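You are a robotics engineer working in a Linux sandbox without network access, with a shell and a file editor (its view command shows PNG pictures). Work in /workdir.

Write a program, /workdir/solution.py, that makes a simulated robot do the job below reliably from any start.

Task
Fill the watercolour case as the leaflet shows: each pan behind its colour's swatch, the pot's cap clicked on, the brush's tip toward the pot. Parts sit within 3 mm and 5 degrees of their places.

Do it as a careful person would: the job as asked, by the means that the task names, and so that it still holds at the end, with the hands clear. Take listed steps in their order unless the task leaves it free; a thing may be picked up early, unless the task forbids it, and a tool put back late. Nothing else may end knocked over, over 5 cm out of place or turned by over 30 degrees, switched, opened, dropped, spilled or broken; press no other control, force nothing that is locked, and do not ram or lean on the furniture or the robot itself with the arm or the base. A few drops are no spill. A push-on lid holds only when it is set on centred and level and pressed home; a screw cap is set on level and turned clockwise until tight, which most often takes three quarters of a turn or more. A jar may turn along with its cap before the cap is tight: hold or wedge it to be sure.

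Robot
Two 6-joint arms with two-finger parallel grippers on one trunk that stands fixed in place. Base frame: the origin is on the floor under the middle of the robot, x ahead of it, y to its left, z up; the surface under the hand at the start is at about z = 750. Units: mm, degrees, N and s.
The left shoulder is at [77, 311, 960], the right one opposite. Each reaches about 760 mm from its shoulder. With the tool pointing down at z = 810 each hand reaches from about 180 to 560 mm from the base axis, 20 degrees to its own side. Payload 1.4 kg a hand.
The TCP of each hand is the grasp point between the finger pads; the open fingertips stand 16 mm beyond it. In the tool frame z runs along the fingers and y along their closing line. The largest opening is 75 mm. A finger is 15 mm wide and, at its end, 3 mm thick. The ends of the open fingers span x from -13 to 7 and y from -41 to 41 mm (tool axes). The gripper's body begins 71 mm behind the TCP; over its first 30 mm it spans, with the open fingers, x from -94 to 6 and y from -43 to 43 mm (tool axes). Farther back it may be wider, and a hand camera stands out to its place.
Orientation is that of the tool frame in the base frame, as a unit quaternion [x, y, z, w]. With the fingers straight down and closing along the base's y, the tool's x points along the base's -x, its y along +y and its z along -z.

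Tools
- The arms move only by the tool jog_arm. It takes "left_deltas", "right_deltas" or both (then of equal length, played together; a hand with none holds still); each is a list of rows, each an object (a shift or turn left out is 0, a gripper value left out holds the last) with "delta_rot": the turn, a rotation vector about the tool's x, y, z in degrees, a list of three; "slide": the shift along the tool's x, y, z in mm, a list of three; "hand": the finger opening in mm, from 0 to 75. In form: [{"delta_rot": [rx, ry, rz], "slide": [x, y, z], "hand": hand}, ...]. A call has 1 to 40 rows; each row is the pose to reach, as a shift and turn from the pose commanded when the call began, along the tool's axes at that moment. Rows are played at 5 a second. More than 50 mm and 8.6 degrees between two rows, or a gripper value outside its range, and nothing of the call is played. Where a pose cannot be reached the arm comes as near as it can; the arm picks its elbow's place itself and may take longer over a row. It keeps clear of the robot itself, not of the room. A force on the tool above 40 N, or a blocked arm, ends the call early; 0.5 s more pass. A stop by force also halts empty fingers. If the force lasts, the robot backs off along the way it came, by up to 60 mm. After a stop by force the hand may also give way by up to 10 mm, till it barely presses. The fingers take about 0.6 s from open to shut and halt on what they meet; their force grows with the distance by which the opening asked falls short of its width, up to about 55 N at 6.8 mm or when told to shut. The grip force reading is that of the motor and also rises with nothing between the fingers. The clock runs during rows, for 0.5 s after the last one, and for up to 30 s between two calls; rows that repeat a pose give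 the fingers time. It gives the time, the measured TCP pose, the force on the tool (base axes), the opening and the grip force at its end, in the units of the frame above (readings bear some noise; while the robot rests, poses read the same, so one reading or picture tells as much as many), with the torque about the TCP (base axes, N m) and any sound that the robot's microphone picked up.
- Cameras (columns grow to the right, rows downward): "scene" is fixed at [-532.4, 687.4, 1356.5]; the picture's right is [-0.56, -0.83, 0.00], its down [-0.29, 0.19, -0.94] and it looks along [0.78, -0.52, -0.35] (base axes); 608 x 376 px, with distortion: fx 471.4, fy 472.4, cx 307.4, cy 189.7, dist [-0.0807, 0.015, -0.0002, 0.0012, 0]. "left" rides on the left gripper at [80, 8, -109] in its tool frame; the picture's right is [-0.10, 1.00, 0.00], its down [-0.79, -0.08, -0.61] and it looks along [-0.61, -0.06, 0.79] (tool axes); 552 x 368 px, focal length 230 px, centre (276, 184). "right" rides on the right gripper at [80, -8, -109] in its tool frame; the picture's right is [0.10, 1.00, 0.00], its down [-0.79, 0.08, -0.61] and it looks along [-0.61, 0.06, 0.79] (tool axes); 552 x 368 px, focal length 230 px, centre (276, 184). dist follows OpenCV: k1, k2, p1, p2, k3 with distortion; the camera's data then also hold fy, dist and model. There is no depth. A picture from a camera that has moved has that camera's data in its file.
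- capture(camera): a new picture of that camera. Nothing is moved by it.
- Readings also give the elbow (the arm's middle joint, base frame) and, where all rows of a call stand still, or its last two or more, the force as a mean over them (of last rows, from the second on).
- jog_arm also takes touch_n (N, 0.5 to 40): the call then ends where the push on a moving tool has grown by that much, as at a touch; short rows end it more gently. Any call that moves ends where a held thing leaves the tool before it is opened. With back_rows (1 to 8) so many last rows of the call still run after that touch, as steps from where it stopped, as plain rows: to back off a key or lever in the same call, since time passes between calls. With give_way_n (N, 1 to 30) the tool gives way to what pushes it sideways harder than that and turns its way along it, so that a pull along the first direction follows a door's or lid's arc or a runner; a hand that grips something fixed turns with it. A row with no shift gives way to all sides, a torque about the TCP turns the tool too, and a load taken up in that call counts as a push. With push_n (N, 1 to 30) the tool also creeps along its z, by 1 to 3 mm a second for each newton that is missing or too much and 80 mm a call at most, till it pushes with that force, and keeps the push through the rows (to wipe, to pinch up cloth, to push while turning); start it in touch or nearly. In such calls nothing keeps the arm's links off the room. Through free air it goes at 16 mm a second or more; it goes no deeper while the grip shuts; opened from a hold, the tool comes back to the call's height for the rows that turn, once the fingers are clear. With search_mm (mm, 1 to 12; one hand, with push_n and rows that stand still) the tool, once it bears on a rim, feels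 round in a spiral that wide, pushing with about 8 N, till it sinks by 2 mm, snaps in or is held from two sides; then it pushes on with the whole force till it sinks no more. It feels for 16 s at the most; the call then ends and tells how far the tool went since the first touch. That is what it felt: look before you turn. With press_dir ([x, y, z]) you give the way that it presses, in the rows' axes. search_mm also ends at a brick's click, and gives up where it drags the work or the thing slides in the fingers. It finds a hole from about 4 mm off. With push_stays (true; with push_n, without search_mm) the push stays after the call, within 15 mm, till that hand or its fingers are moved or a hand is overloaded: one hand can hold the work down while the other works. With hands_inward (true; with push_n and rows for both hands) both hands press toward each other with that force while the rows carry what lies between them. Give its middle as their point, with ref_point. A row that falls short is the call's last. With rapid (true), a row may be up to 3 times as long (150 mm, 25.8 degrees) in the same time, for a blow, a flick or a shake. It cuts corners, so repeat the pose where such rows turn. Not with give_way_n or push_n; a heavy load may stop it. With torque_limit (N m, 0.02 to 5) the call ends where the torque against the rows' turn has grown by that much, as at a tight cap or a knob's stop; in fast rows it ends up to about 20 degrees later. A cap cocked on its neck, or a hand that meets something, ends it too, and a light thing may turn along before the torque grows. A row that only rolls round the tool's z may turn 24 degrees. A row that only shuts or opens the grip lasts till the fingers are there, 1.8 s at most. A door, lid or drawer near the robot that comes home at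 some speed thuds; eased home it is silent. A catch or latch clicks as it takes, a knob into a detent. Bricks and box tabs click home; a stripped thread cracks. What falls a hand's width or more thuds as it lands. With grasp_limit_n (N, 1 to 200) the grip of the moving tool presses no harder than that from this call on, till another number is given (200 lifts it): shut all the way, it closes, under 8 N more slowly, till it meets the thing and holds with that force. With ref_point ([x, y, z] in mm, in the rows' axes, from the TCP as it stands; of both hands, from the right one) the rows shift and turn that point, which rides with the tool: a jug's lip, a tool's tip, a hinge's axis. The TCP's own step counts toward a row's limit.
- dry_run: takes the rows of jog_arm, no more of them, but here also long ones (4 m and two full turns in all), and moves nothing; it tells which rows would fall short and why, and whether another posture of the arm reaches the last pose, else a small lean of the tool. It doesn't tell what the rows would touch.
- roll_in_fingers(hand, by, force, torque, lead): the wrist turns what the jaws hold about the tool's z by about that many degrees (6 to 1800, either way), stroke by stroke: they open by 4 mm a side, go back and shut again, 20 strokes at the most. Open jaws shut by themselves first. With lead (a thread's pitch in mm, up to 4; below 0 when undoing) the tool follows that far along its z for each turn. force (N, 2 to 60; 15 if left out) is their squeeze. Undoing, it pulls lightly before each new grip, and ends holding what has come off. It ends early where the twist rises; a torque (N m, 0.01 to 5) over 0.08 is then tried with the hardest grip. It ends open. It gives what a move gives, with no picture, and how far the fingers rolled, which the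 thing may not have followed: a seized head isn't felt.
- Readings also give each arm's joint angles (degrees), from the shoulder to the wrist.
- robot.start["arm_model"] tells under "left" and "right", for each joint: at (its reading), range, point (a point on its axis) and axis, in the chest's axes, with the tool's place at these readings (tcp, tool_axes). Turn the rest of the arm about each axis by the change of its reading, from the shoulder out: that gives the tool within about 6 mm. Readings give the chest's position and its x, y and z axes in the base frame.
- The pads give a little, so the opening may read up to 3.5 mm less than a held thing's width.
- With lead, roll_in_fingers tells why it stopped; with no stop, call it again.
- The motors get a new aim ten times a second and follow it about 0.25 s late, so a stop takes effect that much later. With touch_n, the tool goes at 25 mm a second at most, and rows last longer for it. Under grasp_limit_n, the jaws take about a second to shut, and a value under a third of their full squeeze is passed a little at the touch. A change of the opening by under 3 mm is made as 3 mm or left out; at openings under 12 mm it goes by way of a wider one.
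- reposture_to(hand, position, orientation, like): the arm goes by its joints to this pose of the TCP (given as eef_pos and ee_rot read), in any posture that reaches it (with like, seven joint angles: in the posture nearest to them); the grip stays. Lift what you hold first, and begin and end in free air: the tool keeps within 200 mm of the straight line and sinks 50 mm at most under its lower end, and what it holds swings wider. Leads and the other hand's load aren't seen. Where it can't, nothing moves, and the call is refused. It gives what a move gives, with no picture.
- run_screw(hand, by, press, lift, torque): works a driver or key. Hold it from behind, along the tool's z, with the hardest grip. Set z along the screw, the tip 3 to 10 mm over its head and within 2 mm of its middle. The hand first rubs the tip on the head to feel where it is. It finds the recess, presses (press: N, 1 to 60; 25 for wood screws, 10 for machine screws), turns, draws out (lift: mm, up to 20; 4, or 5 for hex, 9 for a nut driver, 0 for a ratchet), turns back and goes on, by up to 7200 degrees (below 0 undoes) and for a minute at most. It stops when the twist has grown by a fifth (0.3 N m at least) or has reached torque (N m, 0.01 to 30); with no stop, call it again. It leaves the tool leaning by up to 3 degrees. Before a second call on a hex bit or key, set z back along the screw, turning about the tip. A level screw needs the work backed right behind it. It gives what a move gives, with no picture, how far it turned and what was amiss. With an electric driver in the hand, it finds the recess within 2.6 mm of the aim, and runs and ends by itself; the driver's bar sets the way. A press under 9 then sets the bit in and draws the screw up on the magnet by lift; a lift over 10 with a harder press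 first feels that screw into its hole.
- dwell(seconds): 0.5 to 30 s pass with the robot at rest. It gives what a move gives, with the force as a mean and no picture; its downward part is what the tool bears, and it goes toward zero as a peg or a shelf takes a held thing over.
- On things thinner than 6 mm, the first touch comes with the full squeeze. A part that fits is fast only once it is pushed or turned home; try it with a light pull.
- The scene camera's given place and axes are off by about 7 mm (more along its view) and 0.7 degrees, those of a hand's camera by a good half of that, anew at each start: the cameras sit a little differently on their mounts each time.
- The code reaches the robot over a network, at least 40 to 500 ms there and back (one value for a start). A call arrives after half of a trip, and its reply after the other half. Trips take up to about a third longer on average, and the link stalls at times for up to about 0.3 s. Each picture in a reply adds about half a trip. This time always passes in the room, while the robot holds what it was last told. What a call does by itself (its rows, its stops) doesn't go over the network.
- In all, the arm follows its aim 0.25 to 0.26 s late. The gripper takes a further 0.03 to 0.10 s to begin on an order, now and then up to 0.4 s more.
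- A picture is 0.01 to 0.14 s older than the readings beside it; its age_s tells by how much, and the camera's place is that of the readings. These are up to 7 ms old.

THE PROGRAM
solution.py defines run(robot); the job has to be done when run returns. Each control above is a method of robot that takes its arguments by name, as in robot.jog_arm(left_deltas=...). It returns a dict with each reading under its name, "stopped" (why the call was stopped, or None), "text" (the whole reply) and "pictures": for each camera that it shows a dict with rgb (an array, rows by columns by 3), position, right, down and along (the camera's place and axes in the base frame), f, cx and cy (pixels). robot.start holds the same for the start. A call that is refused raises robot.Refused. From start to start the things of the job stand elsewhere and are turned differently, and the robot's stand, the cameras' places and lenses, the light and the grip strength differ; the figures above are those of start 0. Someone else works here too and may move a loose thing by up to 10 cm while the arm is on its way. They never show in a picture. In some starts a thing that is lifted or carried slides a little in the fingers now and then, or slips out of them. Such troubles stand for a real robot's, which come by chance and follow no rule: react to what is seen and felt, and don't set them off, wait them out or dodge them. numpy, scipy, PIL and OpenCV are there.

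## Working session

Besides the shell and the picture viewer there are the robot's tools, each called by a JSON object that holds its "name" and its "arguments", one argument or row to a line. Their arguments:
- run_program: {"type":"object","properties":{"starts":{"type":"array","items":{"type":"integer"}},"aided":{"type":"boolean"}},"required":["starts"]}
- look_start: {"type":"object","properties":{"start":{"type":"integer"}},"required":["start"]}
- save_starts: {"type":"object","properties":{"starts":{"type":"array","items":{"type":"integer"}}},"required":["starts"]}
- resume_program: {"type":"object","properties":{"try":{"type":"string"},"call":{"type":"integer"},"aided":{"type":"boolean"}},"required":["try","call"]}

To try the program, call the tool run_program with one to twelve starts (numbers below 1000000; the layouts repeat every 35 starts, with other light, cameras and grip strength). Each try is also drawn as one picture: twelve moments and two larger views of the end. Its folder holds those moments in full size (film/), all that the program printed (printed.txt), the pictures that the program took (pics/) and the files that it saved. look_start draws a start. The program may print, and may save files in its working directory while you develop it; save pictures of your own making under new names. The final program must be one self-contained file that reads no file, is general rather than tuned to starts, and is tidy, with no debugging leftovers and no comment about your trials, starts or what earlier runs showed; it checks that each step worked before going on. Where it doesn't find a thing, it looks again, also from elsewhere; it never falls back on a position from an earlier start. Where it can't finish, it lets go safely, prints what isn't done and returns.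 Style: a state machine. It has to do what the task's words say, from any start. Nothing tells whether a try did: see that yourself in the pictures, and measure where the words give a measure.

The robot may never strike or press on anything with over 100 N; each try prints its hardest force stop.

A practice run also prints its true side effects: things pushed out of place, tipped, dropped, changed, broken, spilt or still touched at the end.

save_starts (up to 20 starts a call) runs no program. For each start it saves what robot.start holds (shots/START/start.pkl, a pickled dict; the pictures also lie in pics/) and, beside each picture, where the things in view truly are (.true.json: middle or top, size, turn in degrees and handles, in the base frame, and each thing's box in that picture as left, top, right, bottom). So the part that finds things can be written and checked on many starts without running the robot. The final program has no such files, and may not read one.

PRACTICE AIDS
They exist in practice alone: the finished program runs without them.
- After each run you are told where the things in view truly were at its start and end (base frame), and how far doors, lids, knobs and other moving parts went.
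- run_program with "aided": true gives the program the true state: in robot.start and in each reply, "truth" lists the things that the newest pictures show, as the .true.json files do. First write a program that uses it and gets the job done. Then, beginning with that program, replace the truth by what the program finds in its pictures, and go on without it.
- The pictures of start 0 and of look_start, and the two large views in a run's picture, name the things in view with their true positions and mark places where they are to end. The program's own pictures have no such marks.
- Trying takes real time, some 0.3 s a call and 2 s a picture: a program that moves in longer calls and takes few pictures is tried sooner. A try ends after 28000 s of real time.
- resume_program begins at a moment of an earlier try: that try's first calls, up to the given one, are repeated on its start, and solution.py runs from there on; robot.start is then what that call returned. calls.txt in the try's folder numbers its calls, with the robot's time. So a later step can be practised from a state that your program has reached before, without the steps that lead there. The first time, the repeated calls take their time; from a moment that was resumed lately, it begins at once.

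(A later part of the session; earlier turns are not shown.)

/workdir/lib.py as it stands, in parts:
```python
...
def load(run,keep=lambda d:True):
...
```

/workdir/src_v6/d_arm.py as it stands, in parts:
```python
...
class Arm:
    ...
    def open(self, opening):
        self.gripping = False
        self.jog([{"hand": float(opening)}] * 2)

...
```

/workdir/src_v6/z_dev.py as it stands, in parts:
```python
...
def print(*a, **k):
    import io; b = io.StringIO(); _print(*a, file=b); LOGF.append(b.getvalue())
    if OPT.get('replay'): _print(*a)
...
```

```bash
cd /workdir; ./build.sh final; cmp <(cat src/a_geometry.py src/b_vision.py src/c_models.py src/d_arm.py src/e_world.py src/f_job.py) solution.py && echo same; ls runs/040_start507 runs/040_start507/film; ls runs/040_start507/pics | wc -l; cat tmp/raw.py; cat tmp/rp.py; cat src/c_models.py
```

```text
same
runs/040_start507:
calls.txt
film
film.png
pics
printed.txt
solution.py

runs/040_start507/film:
00_0s.png
01_34s.png
02_72s.png
03_126s.png
04_183s.png
05_259s.png
06_366s.png
07_503s.png
08_664s.png
09_873s.png
10_1035s.png
11_1205s.png
400
# raw.py RUN n...: the program's own pictures by call number
import sys,glob,cv2,numpy as np,os
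ims=[]; sc=float(os.environ.get('SC',0.8))
for n in sys.argv[2:]:
    f=glob.glob(f'/workdir/runs/{sys.argv[1]}/pics/{int(n):03d}_*.png')[0]
    im=cv2.resize(cv2.imread(f),None,fx=sc,fy=sc,interpolation=cv2.INTER_AREA); cv2.putText(im,os.path.basename(f)[:-4],(5,20),0,0.6,(0,0,255),2); ims.append(im)
while len(ims)%3: ims.append(ims[0]*0)
cv2.imwrite('/workdir/tmp/a.png',np.vstack([np.hstack(ims[i:i+3]) for i in range(0,len(ims),3)]))
# rp.py RUN last_picture [hook.py]: replays a final-build try from its saved pictures
import sys,os,pickle,glob,json
exec(''.join(open('/workdir/src/'+f).read() for f in sorted(os.listdir('/workdir/src')) if f.endswith('.py')))
run_,last=sys.argv[1],int(sys.argv[2])
start=pickle.load(open(glob.glob('/workdir/runs/037_start%s/rec.pkl'%run_.split('start')[1])[0],'rb'))[0]
files=sorted(glob.glob(f'/workdir/runs/{run_}/pics/*.png'))[3:]
class End(BaseException): pass
def campose(p): return twist(untwist(pose(p['position'],np.transpose([p['right'],p['down'],p['along']]))))
def toolpose(r,n): return pose(r[n+'_eef_pos'],Rotation.from_quat(r[n+'_ee_rot']).as_matrix())
MOUNT={n:inverse(toolpose(start,n))@campose(start['pictures'][n]) for n in('left','right')}
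class Fake:
    Refused=ZeroDivisionError
    def __init__(s): s.start=start; s.last=dict(start)
    def put(s,n,T):
        a=next(a for a in OPT['job'].arms if a.name==n)
        s.last[n+'_eef_pos']=T[:3,3]; s.last[n+'_ee_rot']=Rotation.from_matrix(T[:3,:3]).as_quat()
        s.last[n+'_joint angles']=np.insert(a.invert(T,np.array([20,50,70,50,90,0.]))[0],2,0)
    def jog_arm(s,**k):
        n='left' if 'left_deltas' in k else 'right'; row=k[n+'_deltas'][-1]
        s.put(n,toolpose(s.last,n)@twist(np.r_[row.get('slide',[0,0,0]),row.get('delta_rot',[0,0,0])]))
        if 'hand' in row: s.last[n+'_grip_width']=row['hand'] if 'grasp_limit_n' not in k else OPT['job'].way.grip.width-0.9
        return dict(s.last,stopped=None,text='',heard='snap' if 'push_n' in k else None)
    def capture(s,camera):
        f=files.pop(0); num=int(os.path.basename(f)[:3])
        if camera not in os.path.basename(f) or num>last: _print('END at',f,camera); raise End
        p=json.load(open(f[:-3]+'json')); p['rgb']=cv2.imread(f)[:,:,::-1].copy(); R_.n=num-1
        s.put(camera,campose(p)@inverse(MOUNT[camera]))
        next(a for a in OPT['job'].arms if a.name==camera).take_readings(s.last)
        return dict(pictures={camera:p},truth=None)
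OPT.update(replay=1)
if sys.argv[3:]: exec(open(sys.argv[3]).read())
try: run(Fake())
except End: pass


# ---------------------------------------------------------------- the hand

FINGERTIP = np.array([1.3, 0, 15.5])      # middle of the fingers' ends, in the tool's frame
FINGER_BACK = ((2.75, 15.5), (5.16, 1.5), (7.86, -12.5), (12.2, -22.5), (20.5, -42.5))   # (thickness, z)
FINGER_FLARE = ((-3.4, 15.7), (-23.4, -3.1), (-43.4, -27.0), (-58.4, -43.6))             # (x, z)
FINGER_FRONT = 6.1


def finger_face(z):
    return 0.05 * (15.5 - z) - 0.29


def finger_solids(side):
    sections = [[(FINGER_FRONT, finger_face(z), z), (FINGER_FRONT, back, z),
                 (flare, finger_face(z), z), (flare, finger_face(z) + 3, z)]
                for z, back, flare in ((15.5, 2.75, -3.4), (-12.5, 7.9, -31.3), (-44, 21, -58.4), (-62, 21, -58.4))]
    return [Solid(np.array(a + b) * (1, side, 1), spacing)
            for a, b, spacing in zip(sections, sections[1:], (4, 8, 12))]


FINGERS = {side: finger_solids(side) for side in (1, -1)}
PALM = box((-94, 6), (-44, 44), (-101, -62), 12)
CAMERA_BODY = box((55, 105), (-30, 30), (-135, -95), 12)


def hand_solids(opening):
    fingers = [(pose(Y * side * opening / 2), solid) for side in (1, -1) for solid in FINGERS[side]]
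    return fingers + [(np.eye(4), PALM)]


def hand_points(opening):
    return np.vstack([apply(T, solid.skin) for T, solid in hand_solids(opening)] + [CAMERA_BODY.skin])


def finger_edges(view, eye):
    edges, opening = [], view.opening
    for side in (1, -1):
        back = [(FINGER_FRONT, side * (opening / 2 + t), z) for t, z in FINGER_BACK]
        flare = [(x, side * (opening / 2 + finger_face(z)), z) for x, z in FINGER_FLARE]
        edges += [line(a, b, 6, side * Y, BRIGHTER) for a, b in zip(back, back[1:])]
        edges += [line(a, b, 6, -side * Y, BRIGHTER) for a, b in zip(flare, flare[1:])]
        end = np.array(back[0]) - side * Y * 1.4
        edges.append(line(end - 0.4 * Y, end + 0.4 * Y, 3, Z, BRIGHTER))
    return np.vstack(edges)


def camera_mount(side):
    along = unit((-0.6095, -0.0598 * side, 0.7905))
    down = unit(np.cross(along, (-0.0977 * side, 0.9952, 0)))
    return pose((80, 8 * side, -108.8), np.transpose([np.cross(down, along), down, along]))


# ---------------------------------------------------------------- the case

MAT, TABLE = -8.6, -18.6                  # heights in the case's frame
PAINTS = {                                # in the leaflet's order: back row, then front row, from the left
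    "yellow": (238, 226, 70), "beige": (214, 188, 138), "orange": (240, 142, 62), "red": (220, 55, 52),
    "pink": (238, 130, 190), "purple": (122, 58, 165), "blue": (75, 100, 205), "teal": (70, 188, 188),
    "green": (98, 166, 72), "brown": (128, 84, 66), "grey": (135, 146, 160), "black": (55, 55, 58)}
SWATCHES = {name: np.array([-7.7 if i < 6 else -77.6, 113.08 - 32.06 * (i % 6), 0]) for i, name in enumerate(PAINTS)}
SWATCH_HUES = {"yellow": (56, 9, 0.35), "red": (0, 10, 0.5), "pink": (328, 16, 0.2), "purple": (278, 20, 0.3),
               "blue": (228, 16, 0.3), "teal": (178, 22, 0.25), "green": (103, 25, 0.25)}   # hue, spread, saturation
POCKET_FROM_SWATCH = X * 31.65
RING = np.array([25.7, -101.2, 0])
BRUSH_SEAT = np.array([70, -8.5, 17.4])
MAT_FRONT = -125
GROUND = [box((MAT_FRONT, 300), (-500, 500), (TABLE, MAT), 1000),
          box((-600, 600), (-900, 900), (TABLE - 50, TABLE), 1000)]
WHITE, WOOD = np.array([225, 225, 220]), np.array([185, 135, 85])
CASE_X, CASE_Y, FRAME_WIDTH, FRAME_TOP = 91.95, 140.1, 5.7, 5.55
SWATCH_EDGES = np.vstack([rectangle(SWATCHES[name], 5.22, 12.9, 3.5, WHITE - paint) for name, paint in PAINTS.items()])
CASE_FLOOR = box((-CASE_X, CASE_X), (-CASE_Y, CASE_Y), (MAT, 0), 100)
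CASE_FRAME = (
    [box((s * CASE_X, s * (CASE_X - FRAME_WIDTH)), (-CASE_Y, CASE_Y), (0, FRAME_TOP), 100) for s in (1, -1)]
    + [box((-CASE_X, CASE_X), (s * CASE_Y, s * (CASE_Y - FRAME_WIDTH)), (0, FRAME_TOP), 100) for s in (1, -1)])
CASE_FITTINGS = (
    [box((x - 24, x + 24), (-65, 131), (0, 5), 100) for x in (24, -46)]
    + [drum(24.1, 10, *RING[:2]), drum(27, 8, -44, -102)]
    + [box((58, 82), (y - 3, y + 3), (0, 22)) for y in (49, -41)]
    + [box((62, 78), (y - 2, y + 2), (0, 21)) for y in (89, -106)])


def case_edges(eye):
    edges = [SWATCH_EDGES, circle(RING + 10 * Z, 24.1, DARKER, weight=0.6, sure=False)]
    for out, depth, half in ((X, CASE_X, CASE_Y), (-X, CASE_X, CASE_Y), (Y, CASE_Y, CASE_X), (-Y, CASE_Y, CASE_X)):
        inner, along = depth - FRAME_WIDTH, np.cross(Z, out) * (half - 8)
        shade = (-1, -0.8, -0.5)
        strips = [(depth, FRAME_TOP, -Z, shade) if eye @ out > depth else (depth, FRAME_TOP, out, (-1, 0, 1))]
        if eye @ out < inner:
            strips += [(inner, 0, -out, BRIGHTER), (inner, FRAME_TOP, -Z, shade)]
        else:
            strips += [(inner, FRAME_TOP, -out, WHITE - WOOD)]
        for reach, height, outward, change in strips:
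            middle = reach * out + height * Z
            edges.append(line(middle - along, middle + along, 30, outward, change, 0.4))
    return np.vstack(edges)


def colour_cast(view, case):
    """The tint that the case's white floor has in a picture."""
    grid = apply(case, list(itertools.product(np.linspace(-80, 80, 17), np.linspace(-130, 130, 27), [0])))
    colours = view.sample(view.project(grid[view.shows(grid, view.hand())])[None])[0] + 1
    return np.median(colours / colours.mean(axis=1, keepdims=True), axis=0)


def swatch_spots(view):
    """Names and pixels of the patches that have a swatch's hue."""
    hue, saturation, value = cv2.split(cv2.cvtColor(view.image / 255, cv2.COLOR_RGB2HSV))
    spots = []
    for name, (middle, spread, least) in SWATCH_HUES.items():
        mask = (np.abs((hue - middle + 180) % 360 - 180) < spread) & (saturation > least) & (value > 0.2)
        _, _, stats, centres = cv2.connectedComponentsWithStats(mask.astype(np.uint8))
        steep = view.rays(centres[1:])[:, 2] < -0.35 if len(centres) > 1 else []
        patches = sorted((k + 1 for k in np.flatnonzero(steep)), key=lambda k: -stats[k, 4])
        spots += [(name, centres[k]) for k in patches[:5] if stats[k, 4] >= 10]
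    return spots


def guess_case(view):
    """A rough pose of the case from the pattern of its swatches, or None."""
    spots = swatch_spots(view)
    if len(spots) < 4:
        return None
    names, pixels = np.array([s[0] for s in spots]), np.array([s[1] for s in spots])
    model = np.array([SWATCHES[name] for name in names])
    rays = view.rays(pixels)
    seen, printed = (rays[:, :2] / -rays[:, 2:]) @ (1, 1j), model[:, :2] @ (1, 1j)
    best, most = None, 2.8
    for a, b in itertools.combinations(range(len(spots)), 2):
        scale = (printed[a] - printed[b]) / (seen[a] - seen[b] + 1e-9)
        if 40 < abs(scale) < 450:
            misses = np.abs(printed[a] + scale * (seen - seen[a]) - printed)
            score = sum(max(0, 1 - misses[names == name].min() / 25) for name in set(names))
            if score > most:
                best, most = (scale, printed[a] - scale * seen[a], misses), score
    if best is None:
        return None
    scale, foot, misses = best
    used = [k for k in range(len(spots)) if misses[k] < 25 and misses[k] == misses[names == names[k]].min()]
    eye = pose(view.camera[:3, 3])
    first = turn(-Z * np.angle(scale) / RAD) @ pose((-foot.real, -foot.imag, -abs(scale)))

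    def errors(x):
        return np.r_[(view.project(apply(eye @ twist(x) @ first, model[used])) - pixels[used]).ravel(), x[3:5] / 3]

    return eye @ twist(least_squares(errors, np.zeros(6), loss="cauchy", f_scale=2, max_nfev=40).x) @ first


# ---------------------------------------------------------------- the parts

Grip = namedtuple("Grip", "pose width cost")
PITCHES = (6, 12, 18, 24, 29, 34, 39)
TUMBLED_TILT = 35


def grip_at(point, width, pitch, yaw=0, cost=0):
    """A way to hold a part: the tool's pose in its frame, with the fingers' ends at `point`."""
    return Grip(pose(point) @ turn(Z * yaw) @ leaning(pitch) @ pose(-FINGERTIP), width, cost + pitch / 10)


def flat_regions(view):
    smooth = cv2.GaussianBlur(view.image, (0, 0), 0.7)
    slope = np.sqrt((cv2.Sobel(smooth, -1, 1, 0) ** 2 + cv2.Sobel(smooth, -1, 0, 1) ** 2).sum(axis=2)) / 8
    return [slope < limit for limit in (3, 6, 12)]


class Shape:
    """A kind of part: how it looks, and how it can be held. One that has tumbled is turned upright
    by taking it with a turning grip and setting it down in a turning pose, the first that will do."""
    lies_at, least_quality = (0,), 0.88
    plays = (14, 8, 3)                            # how much wider than the part the fingers may open
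    most_heel_down = 31
    turning_axes = ()                             # yaw, width and depth of the turning grips

    def seeds(self, outline):
        """The poses that the part may have, given the outline of its face."""
        return [outline]

    def looks_right(self, view, T):
        """Whether the colours within the part's outline are its own."""
        return True

    def edge_on(self, view, T):
        """Whether the part's outline shrinks to a line in a picture, which would fit any edge."""
        return False

    def right_way_up(self, view, T):
        """The pose that a closer look gives a part whose outline is the same either way up."""
        return T

    def turning_grips(self):
        return [Grip(pose(self.middle) @ turn(Z * yaw) @ leaning(pitch) @ pose(depth * Z - FINGERTIP), width, 0)
                for yaw, width, depth in self.turning_axes for pitch in range(0, 360, 8)]

    def turning_poses(self):
        return []

    def at_rest(self, T):
        return T


class Pan(Shape):
    """Origin in the middle of its bottom, x along its length."""
    width, height, face = 27, 18, 18
    lengths, widths = (29, 46), (17, 32)
    rim, squeeze = 5, 20
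    symmetries, spin = [np.eye(4), turn(Z * 180)], np.zeros(3)
    turning_axes = ((90, 40, 2), (0, 27, 2))
    solid = box((-20, 20), (-13.5, 13.5), (0, 18))
    middle, half, overturned = Z * 9, np.array([20, 13.6, 9]), pose(Z * 18) @ turn(X * 180)
    paint, rim_level = np.array([18.85, 12.35, 0]), 17.4
    regions = staticmethod(flat_regions)

    def __init__(self, colour):
        self.off_paint = WHITE - colour

    def top_edges(self, eye, spacing=1.5, play=0.15):
        """The paint stands a little proud of the white rim, and hides its far side from a low eye."""
        edges = []
        for out in (X, Y, -X, -Y):
            depth, along = self.paint @ abs(out), np.cross(Z, out) * (self.paint - 1.5)
            behind = (depth - eye @ out) / max(eye[2] - self.face, 1)
            rim = 1.15 - max(behind, 0) * (self.face - self.rim_level)
            middle = depth * out + Z * (self.face if behind > 0 else self.rim_level)
            edges.append(line(middle - along, middle + along, round(2 * np.linalg.norm(along) / spacing), out,
                              self.off_paint if rim > 0.6 else ANY, rim=max(rim, 0), play=play))
        return np.vstack(edges)

    def edges(self, view, eye):
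        edges, facing = [self.top_edges(eye)], lambda out: eye @ out > self.half @ abs(out)
        for out in filter(facing, (X, Y, -X, -Y)):
            middle, across = self.half * out, np.cross(Z, out)
            along = across * (self.half - 2)
            edges.append(line(middle - along, middle + along, 12, -Z, ANY, 0.5, sure=False, play=0.5))
            for side in (across, -across):
                if not facing(side):
                    corner = middle + self.half * side
                    edges.append(line(corner + 2 * Z, corner + 16 * Z, 12, side, ANY, sure=False))
        return np.vstack(edges)

    def edge_on(self, view, T):
        return unit(apply(inverse(T), view.camera[:3, 3]) - self.face * Z)[2] < 0.14

    def tumbled_edges(self, view, eye):
        paint_shows = eye[2] > self.face + 0.5 * np.hypot(*eye[:2])
        return self.edges(view, eye) if paint_shows else self.contour(view, eye)

    def contour(self, view, eye):
        edges = []
        for near, far in itertools.permutations((X, Y, Z, -X, -Y, -Z), 2):
            over_near, over_far = ((eye - self.middle) @ out - self.half @ abs(out) for out in (near, far))
            if near @ far == 0 and over_near > max(over_far, 0):
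                middle, along = self.middle + self.half * (near + far), np.cross(near, far) * (self.half - 2)
                edges.append(line(middle - along, middle + along, 12, far, ANY, play=0.5))
        return np.vstack(edges)

    def faces(self):
        """The corners of each kind of face, clockwise as seen from outside."""
        corners = np.array([(1, 1, 1), (1, -1, 1), (-1, -1, 1), (-1, 1, 1)])
        faces = [np.roll(corners, shift, axis=1) * self.half + self.middle for shift in range(3)]
        faces = [corners * self.paint + Z * self.face] + faces[1:] + [apply(self.overturned, face) for face in faces]
        return [np.roll(face, first, axis=0) for face in faces for first in (0, 1)]

    def grips(self):
        pitches = [pitch for pitch in PITCHES if pitch < 35]      # with more the camera hardly sees the paint
        return ([grip_at(Z * 11.8, self.width, pitch) for pitch in pitches]
                + [grip_at(Z * 8, 40, pitch, 90, cost=2) for pitch in pitches])

    def turning_poses(self):
        """From these a pan tips onto its bottom, its side, its end or its paint."""
        rolls = [X * 30, Y * 35, X * 0, X * 42, Y * 50, X * 105, X * 114, X * 90, Y * 90, X * 180]
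        return [turn(Z * 90 * (roll[1] == 0)) @ turn(sign * roll) for roll in rolls for sign in (1, -1)]

    def at_rest(self, T):
        """The pose into which a pan tips that is set down on an edge."""
        down = -T[2, :3]
        axis = np.abs(down / self.half).argmax()
        pivot = apply(T, self.middle + self.half * np.sign(down.round(1)))
        tipping = Rotation.align_vectors([-Z], [T[:3, axis] * np.sign(down[axis])])[0]
        return pose(pivot, tipping.as_matrix()) @ pose(-pivot) @ T


class Round(Shape):
    """A hollow part that is round about its z axis. `profile` holds the (radius, z) of its corners."""
    symmetries, spin = [turn(Z * yaw) for yaw in range(0, 360, 15)], Z
    plays = (14, 7)

    def contour(self, view, eye):
        (_, bottom), *_, (_, top) = self.profile
        edges = [circle(Z * z, radius, ANY, facing=None if z == bottom > eye[2] or z == top < eye[2] else eye, play=0.4)
                 for radius, z in self.profile]
        edges += [flanks(eye, (radius, low + 1), (radius, high - 1), round((high - low) / 2.5), ANY, play=0.4)
                  for (_, low), (radius, high) in zip(self.profile, self.profile[1:])]
        if unit(eye - self.mouth[0, 2] * Z)[2] * np.sign(self.mouth[0, 2] - self.middle[2]) > 0.15:
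            edges.append(self.mouth)
        return evened(np.vstack(edges), eye)

    tumbled_edges = contour

    def side_colours(self, view, T):
        """The colours on the side that faces the camera, in rows along the axis."""
        (radius, high), eye = self.profile[1], apply(inverse(T), view.camera[:3, 3])
        angles = np.arctan2(eye[1], eye[0]) + np.linspace(-0.8, 0.8, 9)
        grid = [[((radius - 2) * np.cos(a), (radius - 2) * np.sin(a), z) for z in np.linspace(0.35, 0.9, 9) * high]
                for a in angles]
        return view.sample(view.project(apply(T, grid))) + 1

    def rests(self, tilts):
        """Ways in which the part may stand, or lie at those tilts, with its middle over the origin."""
        turns = [turn(Z * yaw) @ turn(Y * angle) for yaw in range(0, 360, 20) for angle in tilts]
        poses = [T @ pose(-self.middle) for T in [np.eye(4), turn(Y * 180)] + turns]
        return [raised(T, -underside(self, T)) for T in poses]

    def turning_poses(self):
        return [turn(Z * yaw) @ turn(Y * angle) for angle in self.turning_tilts for yaw in (0, 180, 90, -90)]


class Pot(Round):
    """Origin in the middle of its bottom."""
    width, height, face = 40, 43, 43
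    lengths, widths = (25, 42), (22, 38)
    rim, squeeze = 10, 25
    solid, middle = drum(20, 43), Z * 21
    profile, mouth = ((20, 0.9), (20, 36.2), (17.4, 43)), circle(Z * 43, 15.6, BRIGHTER, rim=1.8)
    turning_axes, turning_tilts = ((0, 40, 7),), (0, 14, 26, 90, 108, 120)

    def regions(self, view):
        grey = view.image.mean(axis=2)
        closed = cv2.morphologyEx(grey, cv2.MORPH_CLOSE, np.ones((51, 51), np.uint8))
        return [grey < share * closed for share in (0.45, 0.65)]

    def edges(self, view, eye):
        edges = np.vstack([circle(Z * 43, 15.6, BRIGHTER, count=72, rim=1.8),
                           circle(Z * 36.2, 20, DARKER, facing=eye, outward=Z, count=56, weight=0.8, sure=False),
                           circle(Z * 0.9, 20, DARKER, facing=eye, outward=-Z, weight=0.7, sure=False),
                           flanks(eye, (20, 3), (20, 35), 14, ANY, sure=False)])
        return evened(edges, eye)

    def looks_right(self, view, T):
        """The bright metal mirrors its surroundings in streaks along its axis."""
        colours = self.side_colours(view, T)
        return np.median(np.abs(np.diff(colours, axis=1)).max(axis=(1, 2)) / colours.mean(axis=(1, 2))) < 0.12

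    def grips(self):
        return [grip_at(Z * 24, self.width, pitch) for pitch in PITCHES]


class Cap(Round):
    """Origin in the middle of its open underside."""
    width, height, face = 43, 14, 9
    lengths, widths = (40, 85), (36, 52)
    rim, squeeze = 7, 30
    solid, middle, overturned = drum(21.5, 14), Z * 7, pose(Z * 14) @ turn(X * 180)
    profile, mouth = ((21.2, 0), (21.2, 13)), circle(Z * 0, 17.8, BRIGHTER, play=0.4)
    turning_axes, turning_tilts, most_heel_down = ((0, 43, 2),), (0, 25, 45, 90, 95), 44
    off_blue = (1, 0.3, -0.9)

    def regions(self, view):
        red, _, blue = cv2.split(view.image)
        return [blue > share * red + 8 for share in (1.15, 1.5)]

    def edges(self, view, eye):
        top = circle(Z * 14, 19.8, self.off_blue, count=72)
        below_chamfer = circle(Z * 12.5, 21.2, self.off_blue, count=72)
        outward = (eye - below_chamfer[:, :3]) * below_chamfer[:, 6:9]
        side_shows, chamfer_shows = outward.sum(axis=1) > 0, outward.sum(axis=1) + eye[2] - 12.5 > 0
        foot = circle(Z * 0, 21.2, self.off_blue, facing=eye, count=72)
        faint = circle(Z * 0, 21.2, ANY, facing=eye, count=72, weight=0.5, sure=False)
        before_pot = foot[:, 6:9] @ unit(eye * (X + Y)) > 0.6
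        return np.vstack([top[~chamfer_shows], below_chamfer[chamfer_shows & ~side_shows],
                          foot[~before_pot], faint[before_pot],
                          flanks(eye, (21.2, 1), (21.2, 12), 5, self.off_blue)])

    def looks_right(self, view, T):
        red, _, blue = cv2.split(self.side_colours(view, T))
        return (blue > 1.15 * red + 4).mean() > 0.7

    def right_way_up(self, view, T):
        """The hollow side shows a dark ring inside its edge."""
        if abs(90 - tilt(T)) < 90 - TUMBLED_TILT:
            return T
        upright = T if tilt(T) < 90 else T @ self.overturned
        rings = [circle(Z * self.height, radius, ANY)[:, :3] for radius in (15.5, 16.8, 12, 18.8)]
        light = view.sample(view.project(apply(upright, rings))).sum(axis=2) + 1
        hollow = np.median(light[:2].min(axis=0) / light[2:].max(axis=0)) < 0.72
        return upright @ self.overturned if hollow else upright

    def grips(self):
        return [grip_at(Z * (2.5 + 4.8 * np.sin(pitch * RAD)), self.width, pitch) for pitch in PITCHES]


class Brush(Shape):
    """Origin in the middle of its axis, x toward its tip."""
    width, height, face = 10, 5, 0
    lengths, widths = (110, 160), (7, 28)
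    rim, lies_at, squeeze, least_quality = 10, (5.6, 18), 40, 0.8
    stands = [box((x - 3, x + 3), (-12, 12), (-18, 4.5)) for x in (-57.5, 32.5)]
    symmetries, spin = [turn(X * roll) for roll in range(-56, 57, 8)], X
    solid = box((-93.5, 93.5), (-5, 5), (-5, 5))
    off_red = (-0.6, 1, -0.3)
    lying = turn(Y * 90)

    def regions(self, view):
        red, green, blue = cv2.split(view.image)
        return [(0.6 * red + 0.3 * blue - green > least) & (red > blue) for least in (0, 15)]

    def edges(self, view, eye):
        eye = apply(inverse(self.lying), eye)
        end_facing = eye * np.sign(eye[2] + 93)
        return moved(self.lying, np.vstack([
            flanks(eye, (2.9, -93), (4.7, -68), 6, self.off_red, play=0.4, gain=2),
            flanks(eye, (4.7, -68), (4.7, 39), 22, self.off_red, 0.7, play=0.4, gain=2),
            flanks(eye, (6.1, 69), (5.3, 77), 2, BRIGHTER, play=0.3),
            flanks(eye, (5.3, 77), (3.7, 85), 3, BRIGHTER, play=0.3),
            flanks(eye, (3.7, 85), (0.5, 93), 2, BRIGHTER, play=0.3),
            circle(Z * -93, 3, self.off_red, facing=end_facing, outward=-Z, count=16, gain=2),
            circle(Z * 40.2, 5, self.off_red, facing=eye, outward=Z, count=20, gain=2),
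            circle(Z * 63.6, 5, DARKER, facing=eye, outward=Z, count=20)]))

    tumbled_edges = edges

    def seeds(self, outline):
        return [outline @ turn(Z * yaw) @ pose(X * 26) for yaw in (0, 180)]

    def grips(self):
        """With the best of them the camera sees both ends of the brush."""
        return [grip_at((x, 0, -4), self.width, pitch, yaw, cost=abs(x + 26) / 40 + yaw / 360 - pitch / 20)
                for x in (-70, -36, -26, -8, 14) for pitch in (4, 14, 24, 30) for yaw in (0, 180)]


PANS = {name: Pan(colour) for name, colour in PAINTS.items()}
PAN, POT, CAP, BRUSH = Pan(np.zeros(3)), Pot(), Cap(), Brush()


def alike(shape, T, other):
    """Of the poses in which a part looks as it does at T, the one that is turned least from another."""
    T = max((T @ S for S in shape.symmetries), key=lambda T: np.trace(T[:3, :3].T @ other[:3, :3]))
    return T @ turn(untwist(inverse(T) @ other)[3:] * shape.spin)


def locate(views, shape, guess, slack, search=0, **options):
    """Fits a part. The brush's long edges hold it only sideways, so it is tried at several points along them."""
    starts = [guess @ pose(X * slide) for slide in ((0, 2, -2, 4, -4) if shape is BRUSH else (0,))]
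    results = [fit(views, shape.edges, T, slack, reach, **options) for T in starts for reach in {0, search}]
    results = [result for result in results if not all(shape.edge_on(view, result.pose) for view in views)]
    result = best_fit(results or [Fit(guess, 0.0, 0.0, 0.0)])
    return result._replace(pose=alike(shape, result.pose, guess))


def departure(shape, T, other):
    """How the corners of a part at T are shifted from those of the part at another pose."""
    return apply(alike(shape, T, other), shape.solid.corners) - apply(other, shape.solid.corners)


def likelier(shape, level, askew, margin):
    """Of a level fit and a free one, the free one only if it is clearly better and stands clearly higher."""
    rise = departure(shape, askew.pose, level.pose)[:, 2].max()
    return askew if rise > 3.5 and askew.score > level.score + margin else level


def underside(shape, T):
    return apply(T, shape.solid.corners)[:, 2].min()


def patches(view, shape):
    """The outlines, in pixels, of the patches in a picture that might be a face of the shape."""
    halo = np.array([(1, 0), (-1, 0), (0, 1), (0, -1)]) * (1.5 if isinstance(shape, Pan) else 0.3)
    for mask in shape.regions(view):
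        contours, family = cv2.findContours(mask.astype(np.uint8), cv2.RETR_CCOMP, cv2.CHAIN_APPROX_NONE)
        for k, contour in enumerate(contours):
            if family[0, k, 3] < 0 and 30 < len(contour) < 900:
                hull = cv2.convexHull((cv2.convexHull(contour) + halo).reshape(-1, 2).astype(np.float32))[:, 0]
                if (cv2.contourArea(contour) > 0.6 * cv2.contourArea(cv2.convexHull(contour))
                        and view.rays(hull)[:, 2].max() < -0.25):
                    yield hull


def outlines(view, shape, height):
    """Poses of the patches in a picture that are about as large as the shape's face at that height."""
    found = []
    for pixels in patches(view, shape):
        (x, y), (a, b), angle = cv2.minAreaRect(view.on_plane(pixels, height)[:, :2].astype(np.float32))
        T = pose((x, y, height - shape.face), rotation(Z * (angle if a > b else angle + 90)))
        if (shape.lengths[0] < max(a, b) < shape.lengths[1] and shape.widths[0] < min(a, b) < shape.widths[1]
                and all(distance(T, other) > 2.5 for other in found)):
            found.append(T)
    return found


def corner_rays(view):
    """The rays to the corners of each four-cornered patch in a picture, clockwise."""
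    rays = []
    for hull in patches(view, PAN):
        quad = cv2.approxPolyN(hull, 4).reshape(-1, 2).astype(np.float32)
        area = cv2.contourArea(quad, oriented=True)
        if len(quad) == 4 and cv2.contourArea(hull) > 0.85 * abs(area):
            rays.append(view.rays(quad if area > 0 else quad[::-1]))
    return np.reshape(rays, (-1, 4, 3))


def tumbled_poses(first, second):
    """Poses of a pan at which one of its faces would lie on a patch that two pictures show."""
    def sides(corners):
        return np.linalg.norm(corners - np.roll(corners, 1, axis=-2), axis=-1)

    ours, theirs = corner_rays(first)[:, None], corner_rays(second)
    theirs = np.concatenate([np.roll(theirs, k, axis=1) for k in range(4)])
    eye, base, across = first.camera[:3, 3], gap(first.camera, second.camera)[:3], np.cross(ours, theirs)
    ranges = (np.cross(base, theirs) * across).sum(axis=-1) / (np.square(across).sum(axis=-1) + 1e-9)
    quads = (eye + ours * ranges[..., None])[(np.abs(unit(across) @ base) < 4).all(axis=-1)]
    for face in PAN.faces():
        for quad in quads[(np.abs(sides(quads) - sides(face)) < 6).all(axis=-1)]:
            axes, miss = Rotation.align_vectors(quad - quad.mean(axis=0), face - face.mean(axis=0))
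            if miss < 8:
                yield pose(quad.mean(axis=0), axes.as_matrix()) @ pose(-face.mean(axis=0))
```

View /workdir/runs/040_start507/film.png

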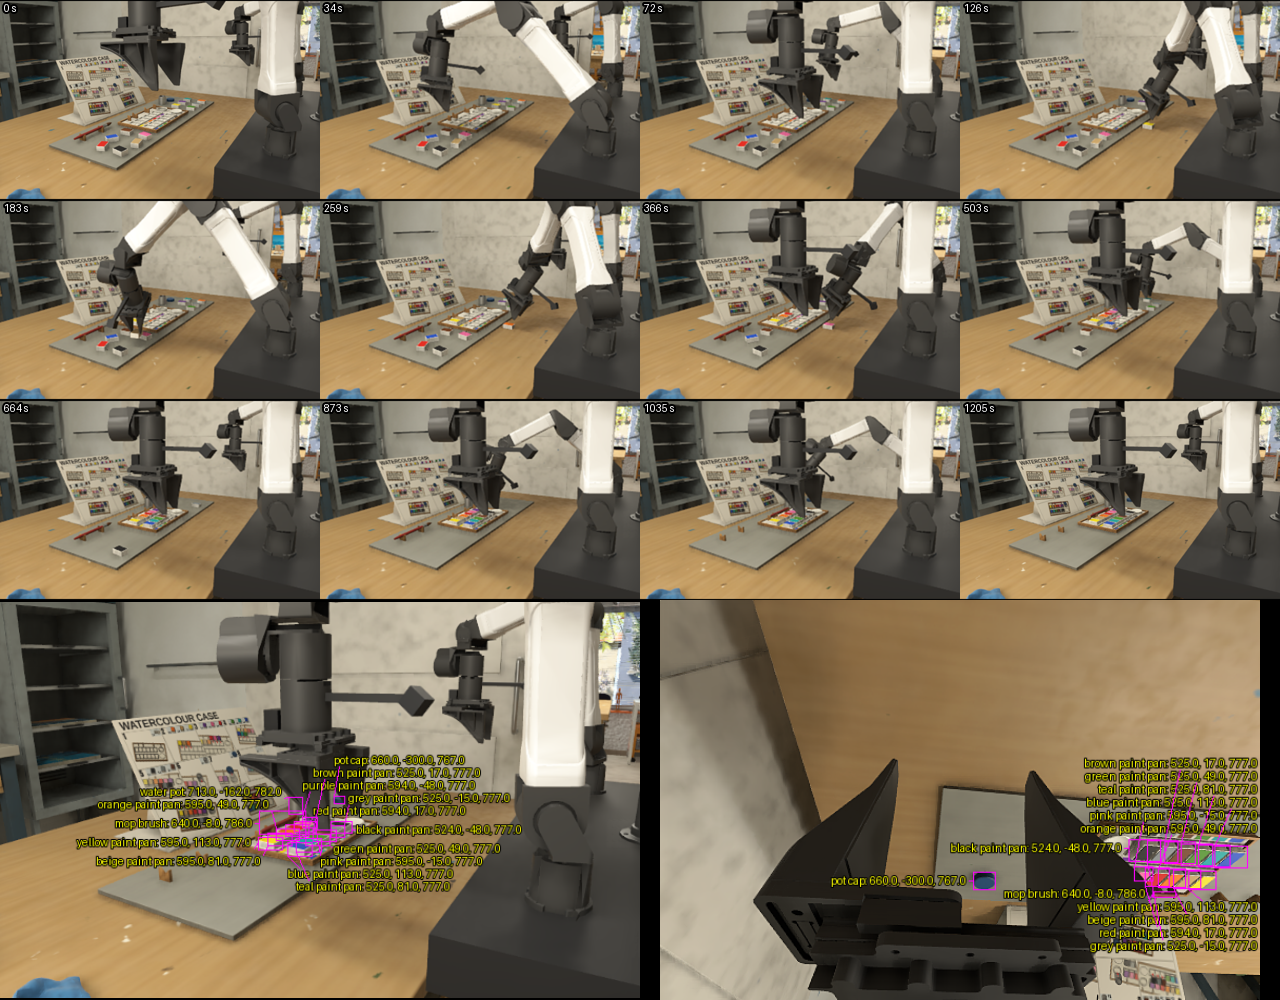

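```bash
cd /workdir; ls runs/040_start507/pics | tail -32 | grep png | tr '\n' ' '; sed -n '380,506p' runs/040_start507/calls.txt | cut -c1-70 | awk '{printf "%s | ", $0} NR%3==0{print ""}' | head -50; cat src/z_dev.py
```

```text
505_left.png 507_left.png 509_left.png 511_left.png 520_right.png 523_right.png 528_left.png 533_right.png 536_right.png 538_right.png 541_right.png 547_left.png 552_right.png 554_right.png 557_right.png 562_left.png 380 672.7 s jog_arm | 381 673.1 s capture | 382 675.0 s jog_arm | 
383 675.4 s capture | 384 678.0 s jog_arm | 385 678.4 s capture | 
386 680.8 s jog_arm | 387 685.2 s jog_arm | 388 685.6 s capture | 
389 687.9 s jog_arm | 390 688.3 s capture | 391 690.1 s jog_arm | 
392 690.5 s capture | 393 692.6 s jog_arm | 394 693.0 s capture | 
395 694.8 s jog_arm | 396 695.2 s capture | 397 697.6 s jog_arm | 
398 699.7 s jog_arm | 399 701.4 s jog_arm | 400 701.8 s capture | 
401 708.2 s jog_arm | 402 709.8 s jog_arm | 403 714.3 s jog_arm | 
404 714.7 s capture | 405 716.9 s jog_arm | 406 717.2 s capture | 
407 719.3 s jog_arm | 408 719.7 s capture | 409 721.5 s jog_arm | 
410 721.8 s capture | 411 723.7 s jog_arm | 412 724.1 s capture | 
413 726.8 s jog_arm | 414 727.2 s capture | 415 729.8 s jog_arm | 
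416 735.6 s jog_arm | 417 736.0 s capture | 418 738.3 s jog_arm | 
419 738.7 s capture | 420 740.8 s jog_arm | 421 741.2 s capture | 
422 742.8 s jog_arm | 423 744.7 s jog_arm | 424 746.4 s jog_arm | 
425 746.8 s capture | 426 755.8 s jog_arm | 427 757.9 s jog_arm | 
428 763.6 s jog_arm | 429 764.0 s capture | 430 766.4 s jog_arm | 
431 770.6 s jog_arm | 432 771.0 s capture | 433 804.2 s jog_arm | 
434 804.6 s capture | 435 837.3 s jog_arm | 436 837.7 s capture | 
437 873.2 s jog_arm | 438 873.6 s capture | 439 876.1 s jog_arm | 
440 911.6 s jog_arm | 441 917.4 s jog_arm | 442 917.7 s capture | 
443 920.1 s jog_arm | 444 920.5 s capture | 445 922.5 s jog_arm | 
446 922.9 s capture | 447 925.2 s jog_arm | 448 925.5 s capture | 
449 928.5 s jog_arm | 450 933.3 s jog_arm | 451 933.7 s capture | 
452 936.1 s jog_arm | 453 936.5 s capture | 454 939.3 s jog_arm | 
455 939.6 s capture | 456 942.7 s jog_arm | 457 943.1 s capture | 
458 944.6 s jog_arm | 459 946.5 s jog_arm | 460 948.4 s jog_arm | 
461 950.1 s jog_arm | 462 955.9 s jog_arm | 463 958.0 s jog_arm | 
464 964.0 s jog_arm | 465 965.8 s jog_arm | 466 966.2 s capture | 
467 969.5 s jog_arm | 468 969.9 s capture | 469 975.9 s jog_arm | 
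470 977.1 s jog_arm | 471 983.1 s jog_arm | 472 984.2 s jog_arm | 
473 984.6 s capture | 474 994.0 s jog_arm | 475 995.1 s jog_arm | 
476 1000.9 s jog_arm | 477 1002.0 s jog_arm | 478 1002.4 s capture | 
479 1035.0 s jog_arm | 480 1035.4 s capture | 481 1043.8 s jog_arm | 
482 1044.2 s capture | 483 1046.7 s jog_arm | 484 1079.8 s jog_arm | 
485 1080.2 s capture | 486 1086.2 s jog_arm | 487 1087.3 s jog_arm | 
488 1093.1 s jog_arm | 489 1094.2 s jog_arm | 490 1094.6 s capture | 
491 1103.9 s jog_arm | 492 1105.2 s jog_arm | 493 1110.9 s jog_arm | 
494 1112.0 s jog_arm | 495 1112.4 s capture | 496 1145.1 s jog_arm | 
497 1145.6 s capture | 498 1179.4 s jog_arm | 499 1179.8 s capture | 
500 1185.8 s jog_arm | 501 1187.0 s jog_arm | 502 1192.7 s jog_arm | 
503 1193.8 s jog_arm | 504 1194.2 s capture | 505 1203.3 s jog_arm | 
506 1204.6 s jog_arm | 

# ======================= development only =======================
import pickle, sys, time, traceback
np.set_printoptions(precision=2, suppress=True, linewidth=220)
_print = print; LOGF = []
def print(*a, **k):
    import io; b = io.StringIO(); _print(*a, file=b); LOGF.append(b.getvalue())
    if OPT.get('replay'): _print(*a)
class Rec:
    def __init__(s, r): s.r, s.start, s.log, s.n, s.clock = r, r.start, [], 0, 0; s.Refused = r.Refused
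    def jog_arm(s, **k):
        o = s.r.jog_arm(**k); s.n += 1; s.clock = o.get('clock')
        s.log.append(('jog', k, {a: b for a, b in o.items() if a != 'pictures'}))
        ex = [l for l in o['text'].split('\n') if l and not l.startswith(('stops so far', 'left_', 'right_', 'clock', 'chest', 'left joints', 'right joints'))]
        if ex or o['stopped']: print(' ! #%d t=%s' % (s.n, o['clock']), ex)
        return o
    def capture(s, **k):
        o = s.r.capture(**k); s.n += 1; p = dict(o['pictures'][k['camera']]); p['rgb'] = cv2.imencode('.png', p['rgb'])[1]
        s.log.append(('cap', k, dict(pic=p, truth=o.get('truth')))); s.truth = o.get('truth')
        return o
R_ = None; FITS = []; OPT = {}
def C_(j, T): return untwist(inverse(j.world.case) @ T) if j.world.case is not None else untwist(T)
def wrap(cls, name, after):
    f = getattr(cls, name)
    def g(self, *a, **k):
        o = f(self, *a, **k); after(self, o, *a, **k); return o
    setattr(cls, name, g)
_fit = fit
def fit(views, edges_from, guess, *a, **k):
    o = _fit(views, edges_from, guess, *a, **k); FITS.append((R_.n, edges_from, o)); return o
_step = Job.step
def step(self, state):
    t = time.process_time()
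    if state.name not in ('CHOOSE', 'PLAN'): print('==', state.name, self.place and self.place.name, '#%d' % R_.n, 't', R_.clock)
    o = _step(self, state)
    if state.name == 'SURVEY':
        for a in self.arms: print(a.name, 'err', a.error, 'n', len(a.sightings), 'mount', untwist(inverse(camera_mount(a.side)) @ a.mount))
        for p in PLACES:
            th = self.world.thing_for(p); print('  ', p.name, th and '%s n%d c%.2f' % (C_(self, th.pose)[[0, 1, 2, 5]].round(1), th.sightings, th.is_like(PAN) and colour_costs(th.colours)[PLACES.index(p)]))
        print('   things', len(self.world.things))
        if OPT.get('survey'): return State.DONE
    if state.name == 'PLAN' and self.way:
        w = self.way; print('== PLAN', self.place.name, w.arm.name, 'cost %.1f' % w.cost, 'pitch %.0f' % (180 - tilt(w.grip.pose)), 'open', w.opening, '' if w.spare is None else 'SPARE t%.0f>%.0f w%d' % (tilt(self.thing.pose), tilt(w.spare), w.grip.width), *([w.grip.pose[0, 3].round(), untwist(w.pick_stance)[3], untwist(w.put_stance)[3]] if self.place is BRUSH_PLACE else []), 'cpu %.1f' % (time.process_time() - t))
    return o
Job.step = step
_anchor = World.anchor
def anchor(self, arm, view):
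    t = view.tool; n = len(FITS); c = self.case; o = _anchor(self, arm, view); f = max((f[2] for f in FITS[n:]), key=lambda f: f.quality, default=None)
    view.n = R_.n; view.note = '#%d %s' % (R_.n, ('A%.1f q%.2f s%.2f' % (distance(t, view.tool), f.quality, f.support) if o else 'none' + (' q%.2f s%.2f' % (f.quality, f.support) if f else '')))
    if c is not None and c is not self.case: print(' ! case shifted', gap(c, self.case))
    if OPT.get('state') in ('survey', 'search', 'recover', 'review'): print('  ', view.note)
    OPT['view'] = view; return o
World.anchor = anchor
_s2 = Job.step
def step2(self, state): OPT['state'] = state.name.lower(); return _s2(self, state)
Job.step = step2
wrap(Arm, 'measure_mount', lambda s, o: print('   mount q%.2f' % FITS[-1][2].quality))
_settle = World.settle
def settle(self, *a, **k):
    n = len(FITS); o = _settle(self, *a, **k); OPT['free'] = FITS[n][2]; return o
World.settle = settle
def V_(a, n=1): return '[' + ' '.join('%.*f' % (n, x + 0) for x in np.round(a, n)) + ']'
def E_(s, T, name):
    """estimate minus truth, case frame"""
    tr = R_.truth or []; key = {'brush': 'mop brush'}.get(name, name.replace(' pan', ' paint pan'))
    c = [x for x in tr if 'case' in x['name']]; t = [x for x in tr if x['name'] == key]
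    if c: OPT['tc'] = c[0]
    if not t or 'tc' not in OPT: return ''
    c, t = OPT['tc'], t[0]; C = pose((*c['centre'][:2], 768.6), rotation(Z * (c['yaw'] + 90)))
    return 'err' + V_(apply(inverse(s.world.case) @ T, Z * (0 if name == 'brush' else t['size'][2] / 2)) - apply(inverse(C), t['centre'])) + (' TILT%d' % t['tilt'] if t['tilt'] > 1 else '')
def F_(T):
    f = next((f[2] for f in FITS[::-1][:90] if distance(f[2].pose, T) < 1e-6), FITS[-1][2]); return 'q%.2f/%.2f' % (f.quality, f.score)
wrap(Job, 'relocate', lambda s, o, v: print('  ', v.note, 'reloc' if o else 'RELOC FAILED', V_(C_(s, s.thing.pose)[[0, 1, 2, 5]]), 't%.0f' % tilt(s.thing.pose), F_(s.thing.pose), 'fz%.1f' % C_(s, OPT['free'].pose)[2], *(['miss', V_(untwist(inverse(s.arm.tool) @ s.grasp_pose())[:3])] if OPT['state'] == 'pick' else []), E_(s, s.thing.pose, s.place.name)))
wrap(Job, 'measure_hold', lambda s, o, v: print('  ', v.note, 'SLIP' if np.allclose(s.slipped_hold, s.world.hold) else 'hold', V_(untwist(inverse(s.way.grip.pose @ s.world.hold))[[0, 2, 4]]), F_(v.tool @ s.world.hold), *(['at', V_(gap(s.destination() @ s.way.put_stance, v.tool @ s.world.hold))] if OPT['state'] == 'put' else ['w', s.arm.opening]), E_(s, v.tool @ s.world.hold, s.place.name)))
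def sits_(s, o, th, p, vs):
    if not (o and OPT['state'] == 'review'): print('  ', vs[-1].note, 'sits' if o else 'SITS NOT', p.name, V_(untwist(inverse(s.world.case @ p.seat) @ alike(th.shape, th.pose, s.world.case @ p.seat))), F_(th.pose), 'seated %.2f' % max(f[2].score for f in FITS[-12:-10]), 'askew %.2f' % max(f[2].score for f in FITS[-10:]), E_(s, th.pose, p.name))
wrap(Job, 'sits', sits_)
wrap(Arm, 'push_down', lambda s, o, f: print('   push', f, V_(s.tool[:3, 3]), 'lean %.0f' % (180 - tilt(s.tool)), R_.log[-1][2][s.name + '_force']))
def run(robot):
    global R_
    R_ = Rec(robot); job = None
    try:
        job = OPT['job'] = Job(R_)
        for p in PLACES:
            if OPT.get('only') and not any(k in p.name for k in OPT['only']): job.tries[p.name] = 99
        job.run()
    except Exception: print(traceback.format_exc()); _print(traceback.format_exc()[-600:])
    finally:
        print('calls', R_.n, 'pics', sum(l[0] == 'cap' for l in R_.log), 'cpu %.0f' % time.process_time(), 'troubles', job.troubles)
        if not OPT.get('replay'):
            pickle.dump((robot.start, R_.log), open('rec.pkl', 'wb')); pickle.dump(VIEWS, open('views.pkl', 'wb')); open('log.txt', 'w').write(''.join(LOGF)); _print(LOGF[-2][:150] + LOGF[-1], end='')
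VIEWS = []
_look = Job.look
def look(self):
    v = _look(self); w = self.world
    VIEWS.append(dict(n=R_.n, tool=v.tool, mount=v.mount, opening=v.opening, state=OPT['state'], place=self.place and self.place.name, hold=w.hold if w.held else None, case=w.case, anchored=v.anchored,
                      thing=self.thing and self.thing.pose, things=[(next((k for k in PANS if PANS[k] is t.shape), type(t.shape).__name__), t.pose, t.place and t.place.name) for t in w.things], stands=[T for T, _ in w.stands]))
    return v
Job.look = look
def search_(s, o):
    key = {'brush': 'mop brush'}.get(s.place.name, s.place.name.replace(' pan', ' paint pan')); t = s.world.thing_for(s.place)
    tr = next((x for l in R_.log[::-1][:30] if l[0] == 'cap' for x in l[2]['truth'] or [] if x['name'] == key), None)
    print(' ! searched', s.place.name, t and V_(C_(s, t.pose), 0), 'true', tr and (tr['centre'], tr['yaw'], tr['tilt']), t and E_(s, t.pose, s.place.name))
wrap(Job, 'search', search_)
# test scene: some pans are first set down gently on their side, end or top
_plans = Job.plans
def plans(self, margin):
    todo = OPT.get('lay', {}).get(self.place.name.split()[0]); PAN = self.place.shape
    if todo:
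        roll, th = np.array(todo[0], float), self.thing
        grips = [g for g in PAN.turning_grips() if any(self.stance(a, th.pose, g, g.width + 3, margin) for a in self.arms)]
        for spare in self.world.spare_poses(th, self.place):
            for sign in (1, -1):
                T = turn(Z * (90 * (roll[1] == 0) + OPT.get('yaw', 20))) @ turn(sign * roll)
                w = self.best_plan(grips, th.pose, raised(spare @ T, -underside(PAN, T)), margin)
                if w: todo.pop(0); print(' ! LAYING', self.place.name, roll); OPT['forget'] = not todo; yield w; return
        todo.clear(); print(' ! cannot lay')
    yield from _plans(self, margin)
Job.plans = plans
def forget_(s, o):
    if OPT.pop('forget', 0) and s.thing in s.world.things: s.lose(s.thing.pose); s.tries[s.place.name] = 1
wrap(Job, 'set_aside', forget_)
```

```bash
cd /workdir; ls runs/040_start507/pics | grep png | sed -n '165,200p' | tr '\n' ' '; python - <<'E'
import json,glob
for f in sorted(glob.glob('/workdir/runs/040_start507/pics/*.json'))[168:]:
    p=json.load(open(f)); print(f.split('/')[-1],[round(x) for x in p['position']])
E
```

```text
450_right.png 454_left.png 456_left.png 458_left.png 460_left.png 462_left.png 464_left.png 467_left.png 470_left.png 472_left.png 476_left.png 480_right.png 483_right.png 486_right.png 488_right.png 491_right.png 495_left.png 498_left.png 500_left.png 502_left.png 505_left.png 507_left.png 509_left.png 511_left.png 520_right.png 523_right.png 528_left.png 533_right.png 536_right.png 538_right.png 541_right.png 547_left.png 552_right.png 554_right.png 557_right.png 562_left.png 460_left.json [361, 365, 828]
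462_left.json [359, 365, 828]
464_left.json [360, 366, 829]
467_left.json [391, -26, 871]
470_left.json [394, -28, 851]
472_left.json [395, -29, 846]
476_left.json [385, -27, 877]
480_right.json [507, -243, 883]
483_right.json [548, -380, 917]
486_right.json [541, -256, 918]
488_right.json [551, -305, 890]
491_right.json [441, -100, 895]
495_left.json [601, 381, 913]
498_left.json [614, 382, 885]
500_left.json [624, 384, 872]
502_left.json [624, 384, 874]
505_left.json [574, 115, 885]
507_left.json [575, 116, 878]
509_left.json [575, 117, 876]
511_left.json [574, 117, 864]
520_right.json [494, -104, 901]
523_right.json [418, -92, 938]
528_left.json [418, 97, 942]
533_right.json [539, -260, 920]
536_right.json [551, -306, 887]
538_right.json [441, -99, 896]
541_right.json [418, -93, 939]
547_left.json [419, 99, 939]
552_right.json [542, -260, 919]
554_right.json [548, -305, 889]
557_right.json [417, -92, 941]
562_left.json [418, 93, 938]
```

```bash
cd /workdir; OMP_NUM_THREADS=1 python tmp/raw.py 040_start507 450 480 483 486 488 536
```

```text
(no output)
```

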